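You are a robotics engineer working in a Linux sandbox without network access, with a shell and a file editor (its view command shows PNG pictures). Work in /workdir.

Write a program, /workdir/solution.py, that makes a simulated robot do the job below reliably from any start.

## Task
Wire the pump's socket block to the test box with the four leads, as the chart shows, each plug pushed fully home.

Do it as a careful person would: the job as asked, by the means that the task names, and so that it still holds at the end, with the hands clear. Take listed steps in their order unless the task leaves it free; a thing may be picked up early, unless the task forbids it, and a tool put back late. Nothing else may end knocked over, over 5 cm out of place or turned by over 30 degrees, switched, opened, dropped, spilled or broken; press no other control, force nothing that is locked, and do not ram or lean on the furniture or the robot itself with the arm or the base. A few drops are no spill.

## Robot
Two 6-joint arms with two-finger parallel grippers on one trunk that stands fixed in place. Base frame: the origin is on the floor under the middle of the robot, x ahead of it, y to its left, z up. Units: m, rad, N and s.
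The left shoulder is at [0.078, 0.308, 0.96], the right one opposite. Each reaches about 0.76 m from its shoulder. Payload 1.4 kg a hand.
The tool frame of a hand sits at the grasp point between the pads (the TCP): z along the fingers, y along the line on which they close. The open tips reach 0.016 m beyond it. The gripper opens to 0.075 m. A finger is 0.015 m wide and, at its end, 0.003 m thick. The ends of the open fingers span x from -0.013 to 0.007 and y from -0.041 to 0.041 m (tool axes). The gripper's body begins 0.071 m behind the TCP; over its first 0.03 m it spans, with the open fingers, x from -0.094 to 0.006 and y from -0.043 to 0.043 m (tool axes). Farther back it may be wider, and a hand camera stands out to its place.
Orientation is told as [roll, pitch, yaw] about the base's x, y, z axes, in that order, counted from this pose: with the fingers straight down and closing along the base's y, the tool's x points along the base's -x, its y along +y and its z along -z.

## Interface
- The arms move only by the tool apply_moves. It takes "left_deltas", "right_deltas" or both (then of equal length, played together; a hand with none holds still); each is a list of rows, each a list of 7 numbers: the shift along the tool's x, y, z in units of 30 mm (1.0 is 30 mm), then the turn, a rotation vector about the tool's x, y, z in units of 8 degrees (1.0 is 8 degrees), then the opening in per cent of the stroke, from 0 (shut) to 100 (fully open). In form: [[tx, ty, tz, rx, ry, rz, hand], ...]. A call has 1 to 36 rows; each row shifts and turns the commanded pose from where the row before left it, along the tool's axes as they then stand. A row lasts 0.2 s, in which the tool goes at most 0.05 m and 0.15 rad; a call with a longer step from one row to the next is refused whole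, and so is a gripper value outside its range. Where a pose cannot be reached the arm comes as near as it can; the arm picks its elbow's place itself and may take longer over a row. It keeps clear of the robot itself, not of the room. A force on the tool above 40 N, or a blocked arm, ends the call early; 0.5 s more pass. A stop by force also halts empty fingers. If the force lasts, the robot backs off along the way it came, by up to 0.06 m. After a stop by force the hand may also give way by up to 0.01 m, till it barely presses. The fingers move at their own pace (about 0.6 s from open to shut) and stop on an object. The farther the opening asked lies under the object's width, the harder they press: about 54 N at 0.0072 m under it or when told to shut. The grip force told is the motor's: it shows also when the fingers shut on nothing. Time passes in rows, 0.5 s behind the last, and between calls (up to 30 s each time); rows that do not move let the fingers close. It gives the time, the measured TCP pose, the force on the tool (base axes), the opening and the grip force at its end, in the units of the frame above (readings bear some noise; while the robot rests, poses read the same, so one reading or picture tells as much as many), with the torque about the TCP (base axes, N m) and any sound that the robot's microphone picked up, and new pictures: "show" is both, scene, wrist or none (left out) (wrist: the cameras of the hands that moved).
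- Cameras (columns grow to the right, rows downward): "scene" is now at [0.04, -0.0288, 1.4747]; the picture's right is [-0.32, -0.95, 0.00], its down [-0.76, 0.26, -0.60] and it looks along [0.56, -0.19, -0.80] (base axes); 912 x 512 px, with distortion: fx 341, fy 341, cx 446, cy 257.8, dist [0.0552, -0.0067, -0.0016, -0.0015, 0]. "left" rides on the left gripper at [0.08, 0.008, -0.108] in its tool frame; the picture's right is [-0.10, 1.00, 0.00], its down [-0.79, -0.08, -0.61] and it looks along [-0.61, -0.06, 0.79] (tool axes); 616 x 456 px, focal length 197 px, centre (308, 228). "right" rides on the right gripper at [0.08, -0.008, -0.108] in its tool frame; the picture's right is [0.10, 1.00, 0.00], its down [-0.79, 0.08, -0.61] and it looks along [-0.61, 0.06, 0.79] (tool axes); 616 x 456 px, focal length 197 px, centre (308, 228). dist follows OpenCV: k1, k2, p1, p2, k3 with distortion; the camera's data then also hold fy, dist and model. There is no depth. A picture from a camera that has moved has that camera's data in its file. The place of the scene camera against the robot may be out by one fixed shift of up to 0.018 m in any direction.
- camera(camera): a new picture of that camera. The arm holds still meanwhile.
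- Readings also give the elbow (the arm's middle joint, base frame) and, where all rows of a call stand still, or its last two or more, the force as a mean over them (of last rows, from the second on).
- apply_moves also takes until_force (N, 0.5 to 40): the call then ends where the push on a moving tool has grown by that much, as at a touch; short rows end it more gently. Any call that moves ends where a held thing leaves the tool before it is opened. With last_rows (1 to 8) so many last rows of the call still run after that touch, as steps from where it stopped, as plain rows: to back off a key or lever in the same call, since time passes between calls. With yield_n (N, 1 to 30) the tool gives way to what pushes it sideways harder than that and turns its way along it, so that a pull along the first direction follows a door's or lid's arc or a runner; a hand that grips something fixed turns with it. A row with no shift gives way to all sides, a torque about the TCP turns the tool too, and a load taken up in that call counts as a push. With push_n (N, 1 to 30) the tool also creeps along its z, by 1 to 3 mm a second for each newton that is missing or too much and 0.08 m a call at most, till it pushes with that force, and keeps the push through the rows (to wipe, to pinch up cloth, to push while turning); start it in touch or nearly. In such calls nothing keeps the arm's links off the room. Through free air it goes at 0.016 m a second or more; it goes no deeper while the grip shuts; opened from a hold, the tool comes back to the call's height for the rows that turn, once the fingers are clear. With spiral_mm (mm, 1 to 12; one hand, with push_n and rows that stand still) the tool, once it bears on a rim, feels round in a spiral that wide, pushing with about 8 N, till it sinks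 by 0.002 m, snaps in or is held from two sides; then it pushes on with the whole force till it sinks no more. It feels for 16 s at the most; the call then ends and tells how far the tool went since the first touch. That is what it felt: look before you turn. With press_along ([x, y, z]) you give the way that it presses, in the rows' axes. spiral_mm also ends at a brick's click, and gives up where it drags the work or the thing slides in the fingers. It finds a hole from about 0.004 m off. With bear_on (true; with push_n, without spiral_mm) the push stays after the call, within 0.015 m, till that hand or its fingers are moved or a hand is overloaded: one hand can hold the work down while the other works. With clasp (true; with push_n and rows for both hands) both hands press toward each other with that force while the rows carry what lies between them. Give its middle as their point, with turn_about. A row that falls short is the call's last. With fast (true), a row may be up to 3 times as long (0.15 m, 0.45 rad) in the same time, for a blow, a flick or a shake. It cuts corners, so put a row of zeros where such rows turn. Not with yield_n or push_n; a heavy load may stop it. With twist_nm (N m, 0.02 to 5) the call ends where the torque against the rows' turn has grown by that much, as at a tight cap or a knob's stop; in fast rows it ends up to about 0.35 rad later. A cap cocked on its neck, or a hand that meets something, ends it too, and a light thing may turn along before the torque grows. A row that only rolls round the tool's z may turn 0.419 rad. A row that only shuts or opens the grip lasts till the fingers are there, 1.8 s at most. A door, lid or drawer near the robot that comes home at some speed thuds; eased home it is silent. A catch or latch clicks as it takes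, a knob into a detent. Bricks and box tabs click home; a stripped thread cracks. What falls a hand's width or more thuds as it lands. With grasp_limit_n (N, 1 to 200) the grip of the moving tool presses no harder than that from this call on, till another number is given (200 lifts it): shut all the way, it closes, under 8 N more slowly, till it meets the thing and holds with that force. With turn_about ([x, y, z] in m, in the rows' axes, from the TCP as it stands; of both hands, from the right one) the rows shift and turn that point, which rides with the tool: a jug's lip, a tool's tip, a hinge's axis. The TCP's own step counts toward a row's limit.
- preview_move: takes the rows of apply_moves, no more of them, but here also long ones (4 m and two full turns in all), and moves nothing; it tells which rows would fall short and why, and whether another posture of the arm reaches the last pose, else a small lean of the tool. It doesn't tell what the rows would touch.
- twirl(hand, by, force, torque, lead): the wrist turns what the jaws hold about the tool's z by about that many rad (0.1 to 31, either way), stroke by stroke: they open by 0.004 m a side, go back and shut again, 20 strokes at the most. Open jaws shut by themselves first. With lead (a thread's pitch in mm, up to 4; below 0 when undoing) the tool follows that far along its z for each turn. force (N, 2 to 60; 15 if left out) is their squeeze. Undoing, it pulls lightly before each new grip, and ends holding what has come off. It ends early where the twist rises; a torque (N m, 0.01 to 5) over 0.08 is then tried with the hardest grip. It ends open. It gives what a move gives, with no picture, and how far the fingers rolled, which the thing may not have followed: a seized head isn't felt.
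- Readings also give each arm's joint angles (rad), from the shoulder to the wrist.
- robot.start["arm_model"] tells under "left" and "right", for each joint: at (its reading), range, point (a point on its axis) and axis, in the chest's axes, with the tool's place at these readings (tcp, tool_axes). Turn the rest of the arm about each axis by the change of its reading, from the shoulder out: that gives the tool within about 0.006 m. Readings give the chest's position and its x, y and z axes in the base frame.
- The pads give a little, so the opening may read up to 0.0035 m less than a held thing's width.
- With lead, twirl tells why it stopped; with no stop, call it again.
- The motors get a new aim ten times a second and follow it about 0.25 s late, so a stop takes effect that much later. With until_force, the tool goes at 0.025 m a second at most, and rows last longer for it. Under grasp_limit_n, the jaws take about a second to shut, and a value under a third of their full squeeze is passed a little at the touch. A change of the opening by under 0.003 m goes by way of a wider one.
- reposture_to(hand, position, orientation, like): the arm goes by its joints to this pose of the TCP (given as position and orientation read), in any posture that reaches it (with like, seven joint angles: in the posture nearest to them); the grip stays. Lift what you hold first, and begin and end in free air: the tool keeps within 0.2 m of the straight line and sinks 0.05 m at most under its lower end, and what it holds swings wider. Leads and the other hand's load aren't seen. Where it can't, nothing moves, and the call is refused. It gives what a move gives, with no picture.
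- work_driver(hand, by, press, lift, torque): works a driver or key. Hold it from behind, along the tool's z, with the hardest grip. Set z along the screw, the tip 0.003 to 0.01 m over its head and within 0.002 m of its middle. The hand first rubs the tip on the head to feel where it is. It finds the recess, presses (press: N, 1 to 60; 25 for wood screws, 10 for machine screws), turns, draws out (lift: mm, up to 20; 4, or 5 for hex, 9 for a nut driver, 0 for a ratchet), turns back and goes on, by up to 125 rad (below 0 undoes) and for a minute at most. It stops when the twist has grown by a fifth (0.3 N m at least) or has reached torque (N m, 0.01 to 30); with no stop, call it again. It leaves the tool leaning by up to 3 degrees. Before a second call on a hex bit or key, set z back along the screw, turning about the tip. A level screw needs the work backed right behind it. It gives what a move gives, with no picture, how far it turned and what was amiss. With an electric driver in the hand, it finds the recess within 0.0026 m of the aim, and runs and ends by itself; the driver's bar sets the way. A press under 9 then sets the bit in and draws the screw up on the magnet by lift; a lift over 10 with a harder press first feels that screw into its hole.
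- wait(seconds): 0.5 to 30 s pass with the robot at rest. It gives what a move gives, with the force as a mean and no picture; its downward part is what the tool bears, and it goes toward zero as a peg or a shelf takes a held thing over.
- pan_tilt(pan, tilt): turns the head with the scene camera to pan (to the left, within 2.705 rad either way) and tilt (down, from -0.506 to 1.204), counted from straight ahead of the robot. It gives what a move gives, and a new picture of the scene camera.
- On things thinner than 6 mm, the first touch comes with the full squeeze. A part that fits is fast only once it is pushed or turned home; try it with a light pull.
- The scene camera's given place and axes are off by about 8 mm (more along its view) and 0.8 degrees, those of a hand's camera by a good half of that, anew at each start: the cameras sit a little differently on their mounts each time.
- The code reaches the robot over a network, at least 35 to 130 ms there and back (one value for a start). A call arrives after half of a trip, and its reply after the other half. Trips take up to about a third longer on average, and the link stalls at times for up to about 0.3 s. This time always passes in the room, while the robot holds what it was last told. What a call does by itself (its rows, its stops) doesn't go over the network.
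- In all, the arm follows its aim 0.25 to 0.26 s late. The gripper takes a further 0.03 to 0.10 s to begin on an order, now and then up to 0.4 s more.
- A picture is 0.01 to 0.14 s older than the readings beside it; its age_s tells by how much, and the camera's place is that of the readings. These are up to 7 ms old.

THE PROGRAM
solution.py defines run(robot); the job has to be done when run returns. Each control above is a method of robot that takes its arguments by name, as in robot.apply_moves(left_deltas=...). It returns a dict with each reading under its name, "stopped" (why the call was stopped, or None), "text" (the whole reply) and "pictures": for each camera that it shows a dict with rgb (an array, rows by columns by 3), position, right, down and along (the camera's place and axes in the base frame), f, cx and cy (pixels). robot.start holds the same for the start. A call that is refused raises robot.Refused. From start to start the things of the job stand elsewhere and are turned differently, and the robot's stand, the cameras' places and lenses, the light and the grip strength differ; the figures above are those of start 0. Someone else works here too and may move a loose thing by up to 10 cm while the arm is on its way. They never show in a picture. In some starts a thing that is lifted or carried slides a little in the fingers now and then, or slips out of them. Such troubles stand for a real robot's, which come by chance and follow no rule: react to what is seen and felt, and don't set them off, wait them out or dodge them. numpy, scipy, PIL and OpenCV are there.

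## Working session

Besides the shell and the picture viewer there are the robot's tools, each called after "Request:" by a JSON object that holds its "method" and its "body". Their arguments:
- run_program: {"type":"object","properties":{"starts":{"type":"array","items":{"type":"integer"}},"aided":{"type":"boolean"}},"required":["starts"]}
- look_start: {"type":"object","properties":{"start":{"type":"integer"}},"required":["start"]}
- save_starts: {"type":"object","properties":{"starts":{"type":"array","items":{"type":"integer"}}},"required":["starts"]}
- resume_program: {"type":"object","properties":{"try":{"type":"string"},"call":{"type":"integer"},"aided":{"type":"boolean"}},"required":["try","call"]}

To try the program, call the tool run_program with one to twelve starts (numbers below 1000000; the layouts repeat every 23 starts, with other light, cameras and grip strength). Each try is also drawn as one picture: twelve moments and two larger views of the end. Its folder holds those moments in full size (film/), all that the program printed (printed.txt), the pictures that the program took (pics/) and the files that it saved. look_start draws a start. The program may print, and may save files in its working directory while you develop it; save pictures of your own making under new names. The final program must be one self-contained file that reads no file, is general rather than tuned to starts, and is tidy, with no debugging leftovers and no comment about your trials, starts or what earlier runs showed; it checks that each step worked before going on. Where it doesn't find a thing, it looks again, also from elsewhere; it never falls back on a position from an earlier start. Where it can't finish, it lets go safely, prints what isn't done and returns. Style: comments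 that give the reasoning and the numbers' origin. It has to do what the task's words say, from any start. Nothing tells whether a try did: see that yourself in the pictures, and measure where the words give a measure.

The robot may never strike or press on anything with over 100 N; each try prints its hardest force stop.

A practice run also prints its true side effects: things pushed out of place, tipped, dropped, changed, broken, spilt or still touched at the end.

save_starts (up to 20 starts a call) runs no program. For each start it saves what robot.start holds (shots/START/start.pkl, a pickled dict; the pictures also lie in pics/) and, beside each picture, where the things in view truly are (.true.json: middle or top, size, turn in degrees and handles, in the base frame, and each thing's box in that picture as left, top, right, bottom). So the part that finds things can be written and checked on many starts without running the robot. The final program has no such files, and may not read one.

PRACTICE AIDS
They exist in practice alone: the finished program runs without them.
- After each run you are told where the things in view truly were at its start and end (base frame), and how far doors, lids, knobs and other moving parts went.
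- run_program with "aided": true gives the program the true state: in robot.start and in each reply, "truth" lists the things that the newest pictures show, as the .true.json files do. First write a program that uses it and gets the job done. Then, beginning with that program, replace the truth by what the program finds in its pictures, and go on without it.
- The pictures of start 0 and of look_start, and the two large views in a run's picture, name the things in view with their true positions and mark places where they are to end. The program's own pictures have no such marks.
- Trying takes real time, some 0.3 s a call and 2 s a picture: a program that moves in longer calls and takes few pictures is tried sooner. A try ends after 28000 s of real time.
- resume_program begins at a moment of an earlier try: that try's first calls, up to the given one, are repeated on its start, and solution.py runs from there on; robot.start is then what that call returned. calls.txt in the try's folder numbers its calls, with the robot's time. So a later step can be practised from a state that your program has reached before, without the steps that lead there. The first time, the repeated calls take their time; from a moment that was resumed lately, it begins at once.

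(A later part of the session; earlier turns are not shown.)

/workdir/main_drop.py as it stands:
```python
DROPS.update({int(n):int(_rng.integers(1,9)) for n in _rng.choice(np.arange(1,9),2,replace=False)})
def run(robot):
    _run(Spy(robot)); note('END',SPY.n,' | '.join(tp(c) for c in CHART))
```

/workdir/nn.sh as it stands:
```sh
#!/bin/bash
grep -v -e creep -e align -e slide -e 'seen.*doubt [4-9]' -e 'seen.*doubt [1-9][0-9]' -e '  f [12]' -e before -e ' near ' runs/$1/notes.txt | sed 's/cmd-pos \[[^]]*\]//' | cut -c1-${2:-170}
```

Request:
{"method": "run_program", "body": {"starts": [8,9,13,15,20,21,22,24,26,27,28,29], "aided": true}}

```text
start 8: the program ran to its end; ended at 1566 s after 988 calls; force stops 0; side effects: none; picture: runs/023_start8/film.png
truly, at the start (base frame, m): green test lead middle [0.499, 0.228, 0.743]; green plug middle [0.616, 0.255, 0.747], turned -69.0 degrees; green plug middle [0.634, 0.205, 0.747], turned -69.0 degrees; red test lead middle [0.593, -0.432, 0.743]; red plug middle [0.713, -0.374, 0.747], turned -76.0 degrees; red plug middle [0.727, -0.426, 0.747], turned -76.0 degrees; blue test lead middle [0.401, 0.337, 0.743]; blue plug middle [0.532, 0.361, 0.747], turned -91.0 degrees; blue plug middle [0.531, 0.307, 0.747], turned -91.0 degrees; yellow test lead middle [0.473, -0.351, 0.743]; yellow plug middle [0.608, -0.317, 0.747], turned -112.0 degrees; yellow plug middle [0.588, -0.367, 0.747], turned -112.0 degrees
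truly, at the end (base frame, m): green test lead middle [0.395, -0.013, 0.763]; green plug middle [0.483, -0.16, 0.785], turned -91.0 degrees; green plug middle [0.483, 0.135, 0.785], turned -90.0 degrees; red test lead middle [0.382, -0.024, 0.768]; red plug middle [0.483, 0.09, 0.785], turned 91.0 degrees; red plug middle [0.482, -0.08, 0.785], turned -91.0 degrees; blue test lead middle [0.36, 0.052, 0.763]; blue plug middle [0.483, 0.045, 0.785], turned -91.0 degrees; blue plug middle [0.397, -0.077, 0.753], turned 12.0 degrees; yellow test lead middle [0.391, -0.119, 0.763]; yellow plug middle [0.483, -0.24, 0.785], turned -90.0 degrees; yellow plug middle [0.483, 0.0, 0.785], turned -90.0 degrees
Not done: the blue lead is not known to be home in N.

start 9: the program ran to its end; ended at 1079 s after 707 calls; force stops 0; side effects: none; picture: runs/023_start9/film.png
truly, at the start (base frame, m): green test lead middle [0.394, 0.168, 0.743]; green plug middle [0.503, 0.245, 0.747], turned -66.0 degrees; green plug middle [0.525, 0.195, 0.747], turned -66.0 degrees; red test lead middle [0.493, -0.486, 0.743]; red plug middle [0.621, -0.449, 0.747], turned -85.0 degrees; red plug middle [0.626, -0.502, 0.747], turned -85.0 degrees; blue test lead middle [0.538, 0.366, 0.743]; blue plug middle [0.67, 0.388, 0.747], turned -92.0 degrees; blue plug middle [0.668, 0.334, 0.747], turned -92.0 degrees; yellow test lead middle [0.543, -0.38, 0.743]; yellow plug middle [0.672, -0.345, 0.747], turned -86.0 degrees; yellow plug middle [0.676, -0.399, 0.747], turned -86.0 degrees
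truly, at the end (base frame, m): green test lead middle [0.429, -0.018, 0.763]; green plug middle [0.483, 0.135, 0.785], turned -90.0 degrees; green plug middle [0.483, -0.16, 0.785], turned -90.0 degrees; red test lead middle [0.39, -0.021, 0.78]; red plug middle [0.483, 0.089, 0.785], turned 91.0 degrees; red plug middle [0.483, -0.08, 0.785], turned -90.0 degrees; blue test lead middle [0.381, -0.011, 0.774]; blue plug middle [0.483, 0.045, 0.785], turned -90.0 degrees; blue plug middle [0.483, -0.12, 0.785], turned 90.0 degrees; yellow test lead middle [0.374, -0.123, 0.777]; yellow plug middle [0.483, -0.24, 0.785], turned -90.0 degrees; yellow plug middle [0.483, 0.0, 0.785], turned -90.0 degrees
All four leads are wired as the chart shows, and their plugs are home.

start 13: the program ran to its end; ended at 1458 s after 995 calls; force stops 0; side effects: none; picture: runs/023_start13/film.png
truly, at the start (base frame, m): green test lead middle [0.447, 0.225, 0.743]; green plug middle [0.542, 0.319, 0.747], turned -57.0 degrees; green plug middle [0.571, 0.274, 0.747], turned -57.0 degrees; red test lead middle [0.511, -0.541, 0.743]; red plug middle [0.613, -0.456, 0.747], turned -62.0 degrees; red plug middle [0.639, -0.503, 0.747], turned -62.0 degrees; blue test lead middle [0.487, 0.355, 0.743]; blue plug middle [0.577, 0.454, 0.747], turned -54.0 degrees; blue plug middle [0.608, 0.411, 0.747], turned -54.0 degrees; yellow test lead middle [0.398, -0.389, 0.743]; yellow plug middle [0.53, -0.365, 0.747], turned -91.0 degrees; yellow plug middle [0.529, -0.419, 0.747], turned -91.0 degrees
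truly, at the end (base frame, m): green test lead middle [0.416, 0.041, 0.774]; green plug middle [0.483, 0.185, 0.785], turned -90.0 degrees; green plug middle [0.483, -0.11, 0.785], turned 89.0 degrees; red test lead middle [0.39, 0.037, 0.78]; red plug middle [0.483, 0.14, 0.785], turned 90.0 degrees; red plug middle [0.483, -0.03, 0.785], turned -90.0 degrees; blue test lead middle [0.391, -0.014, 0.779]; blue plug middle [0.482, 0.095, 0.785], turned -90.0 degrees; blue plug middle [0.483, -0.07, 0.785], turned 92.0 degrees; yellow test lead middle [0.403, -0.07, 0.778]; yellow plug middle [0.483, 0.05, 0.785], turned -91.0 degrees; yellow plug middle [0.483, -0.19, 0.785], turned -90.0 degrees
All four leads are wired as the chart shows, and their plugs are home.

start 15: the program ran to its end; ended at 849 s after 584 calls; force stops 0; side effects: none; picture: runs/023_start15/film.png
truly, at the start (base frame, m): green test lead middle [0.438, 0.283, 0.743]; green plug middle [0.565, 0.324, 0.747], turned -84.0 degrees; green plug middle [0.57, 0.27, 0.747], turned -84.0 degrees; red test lead middle [0.394, -0.431, 0.743]; red plug middle [0.523, -0.466, 0.747], turned -117.0 degrees; red plug middle [0.498, -0.514, 0.747], turned -117.0 degrees; blue test lead middle [0.423, 0.387, 0.743]; blue plug middle [0.55, 0.431, 0.747], turned -82.0 degrees; blue plug middle [0.557, 0.377, 0.747], turned -82.0 degrees; yellow test lead middle [0.566, -0.314, 0.743]; yellow plug middle [0.703, -0.297, 0.747], turned -108.0 degrees; yellow plug middle [0.686, -0.347, 0.747], turned -108.0 degrees
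truly, at the end (base frame, m): green test lead middle [0.385, 0.035, 0.765]; green plug middle [0.483, -0.11, 0.785], turned -90.0 degrees; green plug middle [0.483, 0.185, 0.785], turned -90.0 degrees; red test lead middle [0.359, 0.043, 0.764]; red plug middle [0.483, 0.139, 0.785], turned -89.0 degrees; red plug middle [0.483, -0.03, 0.785], turned -90.0 degrees; blue test lead middle [0.374, 0.016, 0.769]; blue plug middle [0.483, 0.094, 0.785], turned -89.0 degrees; blue plug middle [0.483, -0.07, 0.785], turned 90.0 degrees; yellow test lead middle [0.395, -0.07, 0.767]; yellow plug middle [0.483, -0.19, 0.785], turned -90.0 degrees; yellow plug middle [0.483, 0.05, 0.785], turned -90.0 degrees
All four leads are wired as the chart shows, and their plugs are home.

start 20: the program ran to its end; ended at 877 s after 612 calls; force stops 0; side effects: none; picture: runs/023_start20/film.png
truly, at the start (base frame, m): green test lead middle [0.452, 0.222, 0.743]; green plug middle [0.566, 0.225, 0.747], turned -73.0 degrees; green plug middle [0.582, 0.174, 0.747], turned -72.0 degrees; red test lead middle [0.454, -0.443, 0.743]; red plug middle [0.588, -0.435, 0.747], turned -98.0 degrees; red plug middle [0.58, -0.488, 0.747], turned -98.0 degrees; blue test lead middle [0.55, 0.394, 0.743]; blue plug middle [0.682, 0.412, 0.747], turned -94.0 degrees; blue plug middle [0.679, 0.359, 0.747], turned -94.0 degrees; yellow test lead middle [0.507, -0.349, 0.743]; yellow plug middle [0.643, -0.339, 0.747], turned -105.0 degrees; yellow plug middle [0.629, -0.391, 0.747], turned -105.0 degrees
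truly, at the end (base frame, m): green test lead middle [0.425, -0.013, 0.76]; green plug middle [0.483, 0.135, 0.785], turned -90.0 degrees; green plug middle [0.483, -0.16, 0.785], turned -90.0 degrees; red test lead middle [0.377, -0.027, 0.784]; red plug middle [0.483, 0.089, 0.785], turned 91.0 degrees; red plug middle [0.483, -0.08, 0.785], turned -90.0 degrees; blue test lead middle [0.384, -0.009, 0.774]; blue plug middle [0.483, 0.045, 0.785], turned -90.0 degrees; blue plug middle [0.483, -0.12, 0.785], turned 89.0 degrees; yellow test lead middle [0.38, -0.105, 0.771]; yellow plug middle [0.483, -0.24, 0.785], turned -90.0 degrees; yellow plug middle [0.483, 0.0, 0.785], turned -90.0 degrees
All four leads are wired as the chart shows, and their plugs are home.

start 21: the program ran to its end; ended at 1891 s after 1342 calls; force stops 0; side effects: none; picture: runs/023_start21/film.png
truly, at the start (base frame, m): green test lead middle [0.59, 0.302, 0.743]; green plug middle [0.726, 0.317, 0.747], turned -105.0 degrees; green plug middle [0.712, 0.265, 0.747], turned -105.0 degrees; red test lead middle [0.479, -0.539, 0.743]; red plug middle [0.573, -0.445, 0.747], turned -57.0 degrees; red plug middle [0.603, -0.49, 0.747], turned -57.0 degrees; blue test lead middle [0.456, 0.366, 0.743]; blue plug middle [0.575, 0.427, 0.747], turned -74.0 degrees; blue plug middle [0.589, 0.376, 0.747], turned -74.0 degrees; yellow test lead middle [0.512, -0.341, 0.743]; yellow plug middle [0.644, -0.32, 0.747], turned -69.0 degrees
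truly, at the end (base frame, m): green test lead middle [0.389, 0.032, 0.772]; green plug middle [0.483, -0.11, 0.785], turned -90.0 degrees; green plug middle [0.483, 0.185, 0.785], turned -90.0 degrees; red test lead middle [0.434, 0.034, 0.789]; red plug middle [0.483, -0.03, 0.785], turned -91.0 degrees; red plug middle [0.482, 0.14, 0.785], turned 90.0 degrees; blue test lead middle [0.383, 0.033, 0.774]; blue plug middle [0.483, 0.095, 0.785], turned -90.0 degrees; blue plug middle [0.483, -0.07, 0.785], turned 90.0 degrees; yellow test lead middle [0.386, -0.09, 0.771]; yellow plug middle [0.483, -0.19, 0.785], turned -90.0 degrees; yellow plug middle [0.483, 0.05, 0.785], turned -89.0 degrees
All four leads are wired as the chart shows, and their plugs are home.

start 22: the program ran to its end; ended at 801 s after 575 calls; force stops 0; side effects: none; picture: runs/023_start22/film.png
truly, at the start (base frame, m): green test lead middle [0.43, 0.262, 0.743]; green plug middle [0.563, 0.279, 0.747], turned -94.0 degrees; green plug middle [0.559, 0.225, 0.747], turned -94.0 degrees; red test lead middle [0.533, -0.465, 0.743]; red plug middle [0.67, -0.458, 0.747], turned -122.0 degrees; red plug middle [0.642, -0.504, 0.747], turned -122.0 degrees; blue test lead middle [0.587, 0.418, 0.743]; blue plug middle [0.714, 0.377, 0.747], turned -119.0 degrees; blue plug middle [0.688, 0.33, 0.747], turned -119.0 degrees; yellow test lead middle [0.414, -0.378, 0.743]; yellow plug middle [0.544, -0.348, 0.747], turned -89.0 degrees; yellow plug middle [0.545, -0.402, 0.747], turned -89.0 degrees
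truly, at the end (base frame, m): green test lead middle [0.382, -0.02, 0.77]; green plug middle [0.483, -0.16, 0.785], turned 88.0 degrees; green plug middle [0.483, 0.135, 0.785], turned -90.0 degrees; red test lead middle [0.377, -0.017, 0.784]; red plug middle [0.483, 0.09, 0.785], turned 91.0 degrees; red plug middle [0.483, -0.08, 0.785], turned -90.0 degrees; blue test lead middle [0.374, -0.005, 0.775]; blue plug middle [0.483, -0.12, 0.785], turned -90.0 degrees; blue plug middle [0.483, 0.045, 0.785], turned -90.0 degrees; yellow test lead middle [0.383, -0.125, 0.772]; yellow plug middle [0.483, -0.24, 0.785], turned -90.0 degrees; yellow plug middle [0.483, 0.0, 0.785], turned -89.0 degrees
All four leads are wired as the chart shows, and their plugs are home.

start 24: the program ran to its end; ended at 814 s after 608 calls; force stops 0; side effects: none; picture: runs/023_start24/film.png
truly, at the start (base frame, m): green test lead middle [0.507, 0.177, 0.743]; green plug middle [0.627, 0.2, 0.747], turned -74.0 degrees; green plug middle [0.641, 0.148, 0.747], turned -74.0 degrees; red test lead middle [0.419, -0.616, 0.743]; red plug middle [0.536, -0.552, 0.747], turned -73.0 degrees; red plug middle [0.552, -0.603, 0.747], turned -73.0 degrees; blue test lead middle [0.634, 0.314, 0.743]; blue plug middle [0.767, 0.3, 0.747], turned -107.0 degrees; blue plug middle [0.751, 0.249, 0.747], turned -107.0 degrees; yellow test lead middle [0.584, -0.408, 0.743]; yellow plug middle [0.721, -0.413, 0.747], turned -128.0 degrees
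truly, at the end (base frame, m): green test lead middle [0.391, -0.064, 0.771]; green plug middle [0.482, -0.21, 0.785], turned -91.0 degrees; green plug middle [0.483, 0.085, 0.785], turned -90.0 degrees; red test lead middle [0.388, -0.028, 0.783]; red plug middle [0.483, 0.04, 0.785], turned -90.0 degrees; red plug middle [0.483, -0.13, 0.785], turned -90.0 degrees; blue test lead middle [0.38, -0.063, 0.773]; blue plug middle [0.483, -0.005, 0.785], turned -90.0 degrees; blue plug middle [0.483, -0.17, 0.785], turned 89.0 degrees; yellow test lead middle [0.382, -0.184, 0.771]; yellow plug middle [0.483, -0.29, 0.785], turned -90.0 degrees; yellow plug middle [0.483, -0.05, 0.785], turned -90.0 degrees
All four leads are wired as the chart shows, and their plugs are home.

start 26: the program ran to its end; ended at 940 s after 678 calls; force stops 0; side effects: none; picture: runs/023_start26/film.png
truly, at the start (base frame, m): green test lead middle [0.576, 0.26, 0.743]; green plug middle [0.709, 0.246, 0.747], turned -108.0 degrees; green plug middle [0.692, 0.195, 0.747], turned -108.0 degrees; red test lead middle [0.632, -0.457, 0.743]; red plug middle [0.761, -0.423, 0.747], turned -87.0 degrees; red plug middle [0.763, -0.477, 0.747], turned -87.0 degrees; blue test lead middle [0.421, 0.446, 0.743]; blue plug middle [0.545, 0.397, 0.747], turned -123.0 degrees; blue plug middle [0.515, 0.351, 0.747], turned -123.0 degrees; yellow test lead middle [0.522, -0.372, 0.743]; yellow plug middle [0.659, -0.358, 0.747], turned -107.0 degrees; yellow plug middle [0.643, -0.408, 0.747], turned -106.0 degrees
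truly, at the end (base frame, m): green test lead middle [0.397, -0.014, 0.769]; green plug middle [0.483, -0.16, 0.785], turned -91.0 degrees; green plug middle [0.483, 0.135, 0.785], turned -90.0 degrees; red test lead middle [0.389, -0.039, 0.787]; red plug middle [0.483, 0.09, 0.785], turned 91.0 degrees; red plug middle [0.483, -0.08, 0.785], turned -90.0 degrees; blue test lead middle [0.373, -0.02, 0.775]; blue plug middle [0.483, -0.12, 0.785], turned -90.0 degrees; blue plug middle [0.483, 0.045, 0.785], turned -90.0 degrees; yellow test lead middle [0.379, -0.117, 0.774]; yellow plug middle [0.483, -0.24, 0.785], turned -90.0 degrees; yellow plug middle [0.483, 0.0, 0.785], turned -89.0 degrees
All four leads are wired as the chart shows, and their plugs are home.

start 27: the program ran to its end; ended at 945 s after 671 calls; force stops 0; side effects: none; picture: runs/023_start27/film.png
truly, at the start (base frame, m): green test lead middle [0.418, 0.151, 0.743]; green plug middle [0.542, 0.2, 0.747], turned -81.0 degrees; green plug middle [0.552, 0.146, 0.747], turned -80.0 degrees; red test lead middle [0.574, -0.45, 0.743]; red plug middle [0.707, -0.463, 0.747], turned -107.0 degrees; red plug middle [0.691, -0.515, 0.747], turned -107.0 degrees; blue test lead middle [0.564, 0.184, 0.743]; blue plug middle [0.687, 0.238, 0.747], turned -78.0 degrees; blue plug middle [0.698, 0.185, 0.747], turned -78.0 degrees; yellow test lead middle [0.512, -0.412, 0.744]; yellow plug middle [0.636, -0.366, 0.747], turned -82.0 degrees; yellow plug middle [0.648, -0.42, 0.747], turned -84.0 degrees
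truly, at the end (base frame, m): green test lead middle [0.418, -0.068, 0.762]; green plug middle [0.483, 0.085, 0.785], turned -90.0 degrees; green plug middle [0.483, -0.21, 0.785], turned -91.0 degrees; red test lead middle [0.393, -0.076, 0.777]; red plug middle [0.483, 0.04, 0.785], turned 90.0 degrees; red plug middle [0.483, -0.13, 0.785], turned -90.0 degrees; blue test lead middle [0.416, -0.033, 0.774]; blue plug middle [0.483, -0.17, 0.785], turned -91.0 degrees; blue plug middle [0.483, -0.005, 0.785], turned -90.0 degrees; yellow test lead middle [0.378, -0.175, 0.774]; yellow plug middle [0.483, -0.29, 0.785], turned -90.0 degrees; yellow plug middle [0.483, -0.05, 0.785], turned -90.0 degrees
All four leads are wired as the chart shows, and their plugs are home.

start 28: the program ran to its end; ended at 691 s after 495 calls; force stops 0; side effects: none; picture: runs/023_start28/film.png
truly, at the start (base frame, m): green test lead middle [0.605, 0.225, 0.743]; green plug middle [0.734, 0.24, 0.747], turned -88.0 degrees; green plug middle [0.736, 0.187, 0.747], turned -88.0 degrees; red test lead middle [0.415, -0.53, 0.743]; red plug middle [0.548, -0.516, 0.747], turned -96.0 degrees; red plug middle [0.542, -0.57, 0.747], turned -96.0 degrees; blue test lead middle [0.61, 0.397, 0.743]; blue plug middle [0.737, 0.355, 0.747], turned -119.0 degrees; blue plug middle [0.71, 0.308, 0.747], turned -119.0 degrees; yellow test lead middle [0.513, -0.373, 0.743]; yellow plug middle [0.647, -0.349, 0.747], turned -97.0 degrees; yellow plug middle [0.64, -0.402, 0.747], turned -97.0 degrees
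truly, at the end (base frame, m): green test lead middle [0.394, -0.012, 0.77]; green plug middle [0.483, -0.16, 0.785], turned -91.0 degrees; green plug middle [0.483, 0.135, 0.785], turned -90.0 degrees; red test lead middle [0.388, 0.017, 0.781]; red plug middle [0.483, 0.09, 0.785], turned -89.0 degrees; red plug middle [0.483, -0.08, 0.785], turned -90.0 degrees; blue test lead middle [0.373, -0.005, 0.776]; blue plug middle [0.483, -0.12, 0.785], turned -90.0 degrees; blue plug middle [0.483, 0.045, 0.785], turned -90.0 degrees; yellow test lead middle [0.399, -0.123, 0.768]; yellow plug middle [0.483, -0.24, 0.785], turned -90.0 degrees; yellow plug middle [0.483, 0.0, 0.785], turned -90.0 degrees
All four leads are wired as the chart shows, and their plugs are home.

start 29: the program ran to its end; ended at 1004 s after 695 calls; force stops 0; side effects: none; picture: runs/023_start29/film.png
truly, at the start (base frame, m): green test lead middle [0.547, 0.225, 0.743]; green plug middle [0.664, 0.256, 0.747], turned -69.0 degrees; green plug middle [0.684, 0.206, 0.747], turned -69.0 degrees; red test lead middle [0.621, -0.455, 0.743]; red plug middle [0.714, -0.361, 0.747], turned -55.0 degrees; red plug middle [0.745, -0.404, 0.747], turned -55.0 degrees; blue test lead middle [0.512, 0.444, 0.743]; blue plug middle [0.637, 0.398, 0.747], turned -122.0 degrees; blue plug middle [0.609, 0.352, 0.747], turned -122.0 degrees; yellow test lead middle [0.484, -0.373, 0.743]; yellow plug middle [0.621, -0.364, 0.747], turned -111.0 degrees; yellow plug middle [0.602, -0.414, 0.747], turned -111.0 degrees
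truly, at the end (base frame, m): green test lead middle [0.389, 0.002, 0.769]; green plug middle [0.483, 0.135, 0.785], turned 90.0 degrees; green plug middle [0.483, -0.16, 0.785], turned 89.0 degrees; red test lead middle [0.382, -0.003, 0.779]; red plug middle [0.483, 0.09, 0.785], turned 90.0 degrees; red plug middle [0.483, -0.08, 0.785], turned -90.0 degrees; blue test lead middle [0.392, 0.006, 0.767]; blue plug middle [0.483, 0.045, 0.785], turned 90.0 degrees; blue plug middle [0.483, -0.12, 0.785], turned 89.0 degrees; yellow test lead middle [0.404, -0.124, 0.776]; yellow plug middle [0.483, 0.0, 0.785], turned 90.0 degrees; yellow plug middle [0.483, -0.24, 0.785], turned -90.0 degrees
All four leads are wired as the chart shows, and their plugs are home.
```

```bash
cd /workdir; ./nn.sh 023_start8 190 | grep -v -e ' down pos' -e 'touch' -e '8 N' -e covering | sed -n '/== blue/,$p' | head -170
```

```text
301 == blue V
306 view left (60,195,130 h-35)
307    seen blue (30,170,-38 h-2) 0.87 7 doubt 0.0
307    seen blue (32,224,-38 h-1) 0.87 1 doubt 1.0
307    orders [0. 0.] [0. 0.] []
307    truth (33,231,-38 h-1 t90) (32,177,-38 h-2 t90)
309 view left (-20,175,200 h-0)
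310    seen blue (29,172,-38 h-2) 0.87 9 doubt 0.0
310    seen blue (30,226,-38 h-1) 0.87 9 doubt 0.0
310    orders [0.1 0. ] [0.1 0. ] []
310    truth (33,231,-38 h-1 t90) (32,177,-38 h-2 t90)
310   do fit_plug 0.00 left ['(30,226,-38 h-1)', '(20,226,-26 h-1)']
313    hover (31,225,-38 h-2) 0.84 truth (33,231,-38 h-1 t90) (32,177,-38 h-2 t90)
317    shut pos [ 19.9 226.3 -26.7]   F [-1.1 -0.1  4.2] w 0.0123 sq 56.1
323    carried True pos [-91.8 -92.9  50.3]   F [-3.7  3.8  1. ] w 0.0123 sq 55.9
327    in hand [-0.4  1.4 -9.2] 0.83 ahead 0.7 true (-46.0,-86.8,8.0 t91) rel (4.3,4.8,1.2)
341       ! ['heard: snap']
346    pressed [11.   0.2  4.3] True
349 == blue N
352 view left (60,195,130 h-35)
353    seen blue (31,150,-38 h5) 0.86 9 doubt 0.0
353    orders [0.] [0.] []
353    truth (-16,-85,0 h-1 t90) (49,158,-39 h-176 t90)
353   do fit_plug 0.00 left ['(31,150,-38 h5)', '(21,149,-26 h5)']
356    hover (30,151,-38 h5) 0.85 truth (-16,-85,0 h-1 t90) (49,158,-39 h-176 t90)
363    shut pos [ 19.1 152.2 -26.4]   F [-1.6 -1.2  5.2] w 0.0115 sq 56.2
369   EMULATED DROP row 6 of 11 ['send', 'travel', '<genexpr>', 'carry', 'fit_plug', 'wire'] (-117,-207,68 h0)
370    carried True pos [ -90.4 -257.3   52. ]   F [-2.8  5.2 -0.1] w 0.0 sq 43.4
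370    LOST
373 == blue N
377 view right (-110,-245,120 h-0)
378    seen blue (-122,-280,-38 h-81) 0.85 24 doubt 0.0
378    orders [0.9] [0.9] []
378    truth (-16,-85,0 h0 t90) (-121,-288,-22 h98 t57)
378   do fit_plug 0.00 left ['(-122,-280,-38 h-81)', '(-126,-271,-26 h-61)']
384    hover (-121,-289,-38 h-78) 0.05 truth (-16,-85,0 h0 t90) (-121,-288,-22 h98 t57)
384 == blue N
389 view right (-110,-245,120 h-0)
390    seen blue (-122,-281,-38 h-81) 0.85 24 doubt 1.5
390    orders [2.1] [2.1] []
390    drag 1.6 (-129,-196,-25 h-83) (-178,-146,-25 h-49) -> (-140,-221,-38 h-72)
390    truth (-16,-85,0 h0 t90) (-121,-288,-22 h98 t57)
390   do drag 0.92 left ['(-129,-193,-43 h-83)', '(-129,-196,-25 h-83)', '(-178,-146,-25 h-49)']
395    profile [0. 0. 0. 0. 0. 0. 0. 0. 0. 0. 0. 0. 0. 0. 0. 0. 0. 0. 0.]
395 == blue N
397 view left (-110,-165,120 h-0)
398    seen blue (-125,-288,-38 h-79) 0.72 16 doubt 1.5
398    orders [3.] [3.] []
398    drag 1.5 (-130,-242,-25 h-86) (-167,-227,-25 h-51) -> (-140,-264,-38 h-56)
398    truth (-16,-85,0 h0 t90) (-125,-287,-23 h90 t54)
398   do drag 0.00 left ['(-131,-240,-43 h-86)', '(-130,-242,-25 h-86)', '(-167,-227,-25 h-51)']
401    profile [0. 0. 0. 0. 0. 0. 0. 0. 0. 0. 0. 0. 0. 0. 0. 0. 0. 0. 0.]
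401 == blue N
405 view right (-110,-245,120 h-0)
406    seen blue (-126,-279,-38 h-82) 0.85 17 doubt 1.5
406    orders [2.5] [2.5] []
406    drag 1.6 (-130,-214,-25 h-88) (-180,-164,-25 h-53) -> (-147,-221,-38 h-67)
406    truth (-16,-85,0 h0 t90) (-125,-287,-23 h90 t54)
406   do drag 0.63 left ['(-131,-211,-43 h-88)', '(-130,-214,-25 h-88)', '(-180,-164,-25 h-53)']
411    profile [0. 0. 0. 0. 0. 0. 0. 0. 0. 0. 0. 0. 0. 0. 0. 0. 0. 0. 0.]
411 == blue N
415 view right (-110,-245,120 h-0)
416    seen blue (-125,-279,-38 h-80) 0.84 17 doubt 1.5
416    orders [2.3] [2.3] []
416    drag 2.8 (-161,-98,-25 h-54) (-161,-28,-25 h-54) -> (-133,-208,-38 h-85)
416    truth (-16,-85,0 h0 t90) (-123,-287,-26 h88 t53)
418 view right (-100,-455,140 h-0)
419    seen blue (-124,-269,-38 h-83) 0.93 17 doubt 1.5
419    orders [3.5] [3.5] []
419    drag 1.6 (-133,-164,-25 h-87) (-182,-114,-25 h-53) -> (-139,-210,-38 h-73)
419    truth (-16,-85,0 h0 t90) (-123,-287,-26 h88 t53)
419   do drag -0.42 left ['(-133,-161,-43 h-87)', '(-133,-164,-25 h-87)', '(-182,-114,-25 h-53)']
424    profile [0. 0. 0. 0. 0. 0. 0. 0. 0. 0. 0. 0. 0. 0. 0. 0. 0. 0. 0.]
424 == blue N
426 view left (-110,-165,120 h-0)
427    seen blue (-123,-291,-38 h-79) 0.69 16 doubt 1.5
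427    orders [2.5] [2.5] []
427    drag 1.8 (-157,-130,-25 h-63) (-157,-60,-25 h-63) -> (-131,-222,-38 h-84)
427    truth (-16,-85,0 h0 t90) (-126,-288,-25 h78 t55)
427   do drag 0.84 left ['(-158,-128,-43 h-63)', '(-157,-130,-25 h-63)', '(-157,-60,-25 h-63)']
430    profile [0.2 0.  0.  0.  0.  0.  0.  0.  0.  0.  0.  0.  0.  0.  0.  0.  0.  0.  0. ]
430 == blue N
432 view left (-110,-165,120 h-0)
433    seen blue (-124,-289,-38 h-80) 0.72 16 doubt 1.5
433    orders [2.7] [2.7] []
433    drag 3.0 (-129,-244,-25 h-86) (-166,-229,-25 h-52) -> (-139,-266,-38 h-57)
433    truth (-16,-85,0 h0 t90) (-126,-288,-25 h78 t55)
435 view left (-100,45,140 h-0)
436    seen blue (-129,-292,-38 h-70) 0.62 15 doubt 2.6
436    orders [3.6] [inf] ['(-99,-84,-38 h28)']
436    drag 2.0 (-191,-147,-25 h89) (-164,-212,-25 h112) -> (-121,-106,-38 h46)
436    truth (-16,-85,0 h0 t90) (-126,-288,-25 h78 t55)
436   do drag 0.84 right ['(-191,-150,-43 h89)', '(-191,-147,-25 h89)', '(-164,-212,-25 h112)']
441    profile [0.  0.  0.2 1.2 2.5 3.5 4.7 5.8 6.5 7.  7.1 6.  2.5 0.2 0.  0.  0.  0.  0. ]
445    pinched pos [-189.6 -147.3  -26.5]   F [-3.1 -1.5  5.8] w 0.0013 sq 55.5
452    dragged pos [-159.6 -208.3  -19.9]   F [-1.7  0.6  1.9] w 0.0013 sq 56.1
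455 == blue N
458 view right (-110,-245,120 h-0)
459    seen blue (-116,-279,-38 h-109) 0.87 26 doubt 1.5
459    orders [3.8] [5.3] []
459    drag 4.2 (-86,-182,-26 h-85) (-187,-140,-26 h-51) -> (-130,-225,-38 h-67)
459    truth (-16,-85,0 h0 t90) (-119,-284,-32 h67 t71)
461 view right (-100,-455,140 h-0)
462    seen blue (-116,-269,-38 h-104) 0.87 32 doubt 1.5
462    orders [2.6] [2.6] []
462    drag 1.6 (-105,-225,-25 h-104) (-183,-303,-25 h-70) -> (-156,-299,-38 h47)
462    truth (-16,-85,0 h0 t90) (-119,-284,-32 h67 t71)
462   do drag 0.53 left ['(-104,-223,-43 h-104)', '(-105,-225,-25 h-104)', '(-183,-303,-25 h-70)']
468    profile [0. 0. 0. 0. 0. 0. 0. 0. 0. 0. 0. 0. 0. 0. 0. 0. 0. 0. 0.]
468 == blue N
472 view right (-110,-245,120 h-0)
473    seen blue (-117,-277,-38 h-109) 0.87 26 doubt 1.5
473    orders [3.8] [4.9] []
473    drag 4.6 (-86,-192,-25 h79) (-188,-150,-25 h114) -> (-139,-225,-38 h-56)
473    truth (-16,-85,0 h0 t90) (-119,-284,-32 h67 t71)
475 view right (-100,-455,140 h-0)
476    seen blue (-116,-270,-38 h-104) 0.88 32 doubt 1.5
476    orders [2.7] [2.7] []
476    drag 2.3 (-98,-202,-25 h74) (-163,-175,-25 h108) -> (-131,-236,-38 h-57)
476    truth (-16,-85,0 h0 t90) (-119,-284,-32 h67 t71)
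476   do drag 1.11 right ['(-99,-204,-43 h-106)', '(-98,-202,-25 h74)', '(-163,-175,-25 h108)']
479    profile [ 2.6  7.9  9.9 10.   9.8  7.2  1.8  0.   0.   0.   0.   0.   0.   0.   0.   0.   0.   0.   0. ]
485    pinched pos [-103.4 -200.8  -24.5]   F [-0.8 -1.4  8.4] w 0.0016 sq 56.5
489    SNAG
490    dragged pos [-114.4 -178.3  -20.2]   F [ 1.5 -0.3  3.7] w 0.0013 sq 55.9
493 == red L
496 view right (60,-605,130 h35)
497    seen red (235,-558,-38 h15) 0.87 38 doubt 0.0
497    seen red (222,-505,-38 h15) 0.86 38 doubt 0.0
497    orders [4.  3.4] [0.7 0.2] []
497    drag 0.9 (26,-550,-25 h48) (-84,-550,-25 h48) -> (112,-517,-38 h4)
497    truth (214,-506,-38 h14 t90) (228,-558,-38 h14 t90)
497   do drag -2.50 right ['(24,-551,-43 h48)', '(26,-550,-25 h48)', '(-84,-550,-25 h48)']
500    profile [0.  0.  0.  0.  0.  0.  0.  0.  0.  0.  0.7 2.7 6.5 9.8 9.8 8.3 4.5 0.9 0. ]
504    pinched pos [  24.6 -546.4  -25.5]   F [-0.3  0.7  5.1] w 0.0013 sq 56.2
511    dragged pos [ -82.4 -548.6  -20.9]   F [0.3 1.2 3.4] w 0.0013 sq 55.6
514 == red L
516 view right (-20,-585,200 h-0)
517    seen red (104,-510,-38 h9) 0.87 38 doubt 0.0
517    seen red (155,-565,-38 h1) 0.87 38 doubt 0.0
517    orders [3.1 0.2] [0. 0.] []
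517    truth (105,-508,-38 h8 t90) (156,-562,-38 h1 t90)
517   do fit_plug 0.00 right ['(155,-565,-38 h1)', '(145,-565,-26 h1)']
520    hover (157,-565,-38 h1) 0.84 truth (105,-508,-38 h8 t90) (156,-562,-38 h1 t90)
524    shut pos [ 146.9 -562.6  -27.1]   F [-4.7  0.6  5.8] w 0.0123 sq 55.8
531    carried True pos [ -85.4 -215.6   52.3]   F [-2.2 -3.3 -0.1] w 0.0122 sq 55.7
535    in hand [-1.7  0.9 -6.2] 0.85 ahead -0.2 true (-49.0,-208.9,9.0 t90) rel (1.5,4.5,1.7)
549       ! ['heard: snap']
554    pressed [11.   0.2  2.7] True
557 == red U
561 view right (60,-605,130 h35)
562    seen red (104,-493,-38 h-20) 0.87 36 doubt 0.0
562    seen red (-100,-268,-38 h71) 0.54 36 doubt 3.4
562    orders [0.7] [0.7] []
562    truth (116,-496,-39 h160 t90) (-16,-210,0 h0 t90)
562   do fit_plug 0.00 right ['(104,-493,-38 h-20)', '(95,-492,-26 h-0)']
566    hover (102,-494,-38 h-21) 0.88 truth (116,-496,-39 h160 t90) (-16,-210,0 h0 t90)
570    shut pos [  93.  -492.7  -26.7]   F [-0.6 -1.5  3.2] w 0.012 sq 56.0
578    carried True pos [-89.4 -46.9  48.8]   F [0.  0.2 2.6] w 0.012 sq 55.6
582    in hand [-1.7 -0.5 -5.8] 0.83 ahead -0.7 true (-34.0,-40.7,6.0 t93) rel (17.6,5.5,1.7)
599       ! ['heard: snap']
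603    pressed [13.4  2.9 -0.1] True
614    seated EARTH [-3.3] 0.68 truth (-16,-290,0 h-1 t91) (-16,5,0 h0 t90)
614    seated EARTH [1.3] 0.79 truth (-16,-290,0 h-1 t91) (-16,5,0 h0 t90)
614    seated PE [2.6] 0.78 truth (-16,-290,0 h-1 t91) (-16,5,0 h0 t90)
614    seated PE [0.2] 0.79 truth (-16,-290,0 h-1 t91) (-16,5,0 h0 t90)
614    seated 12 uF [3.1] 0.85 truth (-16,-370,0 h0 t90) (-16,-130,0 h0 t91)
614    seated 12 uF [-1.] 0.82 truth (-16,-370,0 h0 t90) (-16,-130,0 h0 t91)
614    seated Z [1.4] 0.77 truth (-16,-370,0 h0 t90) (-16,-130,0 h0 t91)
614    seated Z [3.6] 0.82 truth (-16,-370,0 h0 t90) (-16,-130,0 h0 t91)
```

View /workdir/runs/023_start8/film.png

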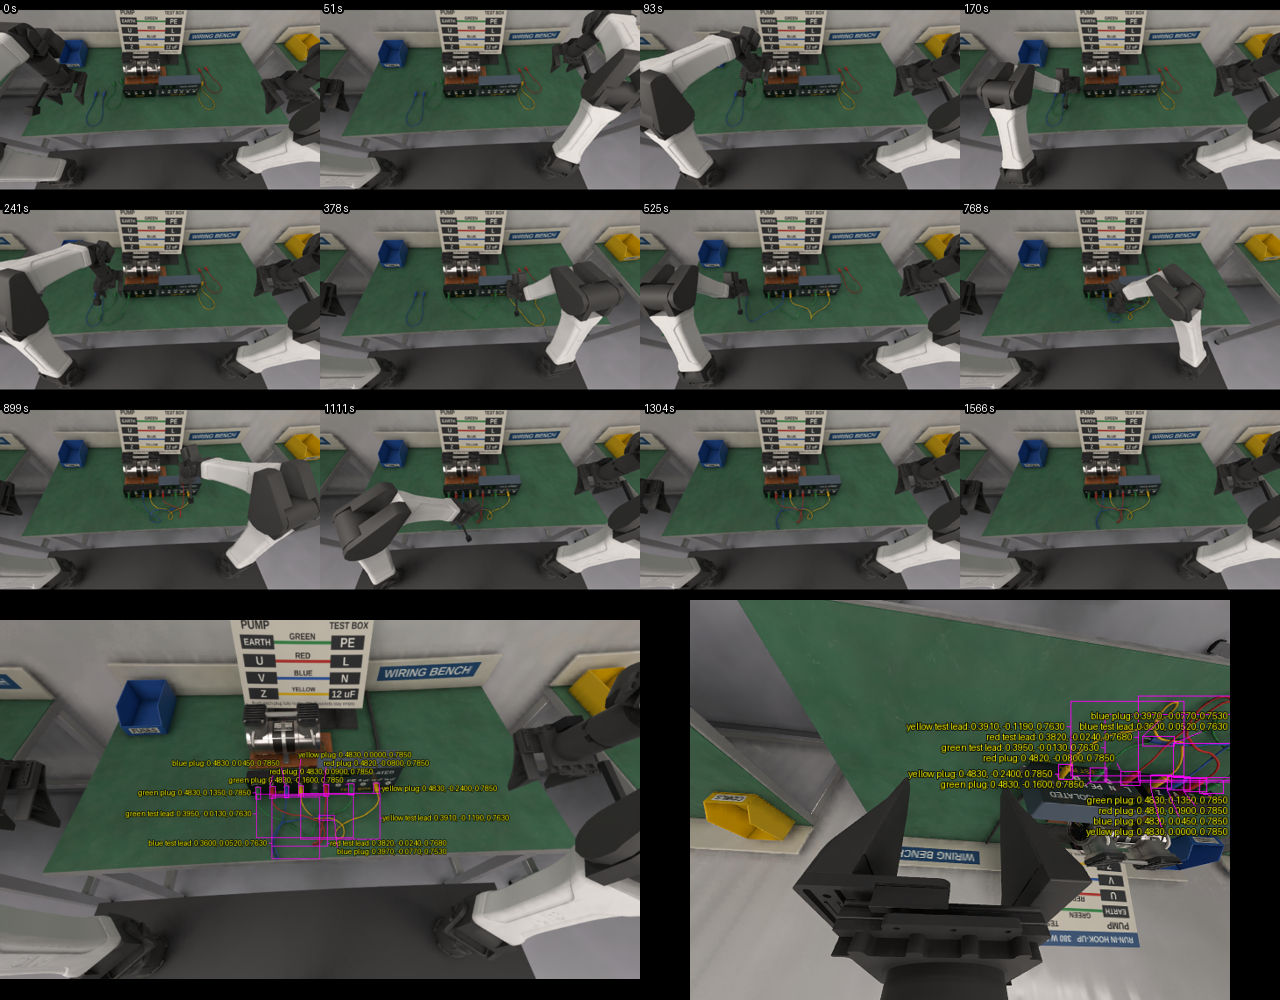

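```bash
cd /workdir; for s in 8 9 13 15 20 21 22 24 26 27 28 29; do echo "-- $s"; grep -e EMULATED -e LOST -e 'PUT BACK' -e SNAG -e '== again' -e 'PARK' -e 'pop' -e thud -e '!' runs/023_start$s/notes.txt | grep -v -e "snap" -e 'was blocked' | sed "s/\['send.*\]//" | cut -c1-150; done
```

```text
-- 8
143   EMULATED DROP row 6 of 11  (67,126,22 h3)
144       ! ['heard: thud']
144    LOST
369   EMULATED DROP row 6 of 11  (-117,-207,68 h0)
370    LOST
489    SNAG
687    SNAG
801    SNAG
-- 9
390   EMULATED DROP row 1 of 3  (-64,-254,16 h-0)
395    LOST
450   EMULATED DROP row 19 of 24  (-63,-211,23 h-57)
452    LOST
562 == again N 0.003
-- 13
197   EMULATED DROP row 5 of 9  (21,-602,24 h-1)
198    LOST
357   EMULATED DROP row 19 of 24  (-88,93,53 h-0)
359    LOST
669    SNAG
690    SNAG
709    SNAG
727    SNAG
746    SNAG
764    SNAG
812    SNAG
834       ! ['stopped in row 6 (left hand): the held thing left the tool; the commanded pose is now the measured one']
834    SNAG
852    SNAG
961 == again N 0.003
-- 15
77   EMULATED DROP row 0 of 6  (56,84,-27 h-3)
430   EMULATED DROP row 1 of 3  (-77,-48,20 h0)
438    LOST
456    SNAG
-- 20
236   EMULATED DROP row 1 of 3  (-55,-374,21 h0)
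241    LOST
351   EMULATED DROP row 1 of 3  (-57,-133,20 h0)
356    LOST
-- 21
223   EMULATED DROP row 2 of 4  (-45,-375,15 h0)
226    LOST
454   EMULATED DROP row 0 of 2  (-43,-212,16 h0)
459    LOST
-- 22
136   EMULATED DROP row 1 of 3  (-67,-291,23 h-0)
143    LOST
234   EMULATED DROP row 2 of 4  (-46,-374,16 h0)
237    LOST
-- 24
114   EMULATED DROP row 2 of 3  (-68,-2,17 h0)
119    LOST
262   EMULATED DROP row 0 of 9  (-90,-503,49 h1)
263    LOST
-- 26
257   EMULATED DROP row 7 of 8  (0,-564,25 h0)
258    LOST
276   EMULATED DROP row 19 of 24  (-90,-506,51 h0)
278    LOST
-- 27
391   EMULATED DROP row 1 of 2  (-43,-93,15 h-0)
397    LOST
416   EMULATED DROP row 10 of 24  (176,145,20 h28)
418    LOST
-- 28
101   EMULATED DROP row 5 of 16  (94,86,21 h-15)
102    LOST
253   EMULATED DROP row 4 of 18  (133,-533,23 h-7)
254    LOST
-- 29
316   EMULATED DROP row 0 of 3  (-76,-90,21 h-0)
322    LOST
375   EMULATED DROP row 2 of 3  (-60,-92,19 h-0)
380    LOST
661 == again U 0.003
```

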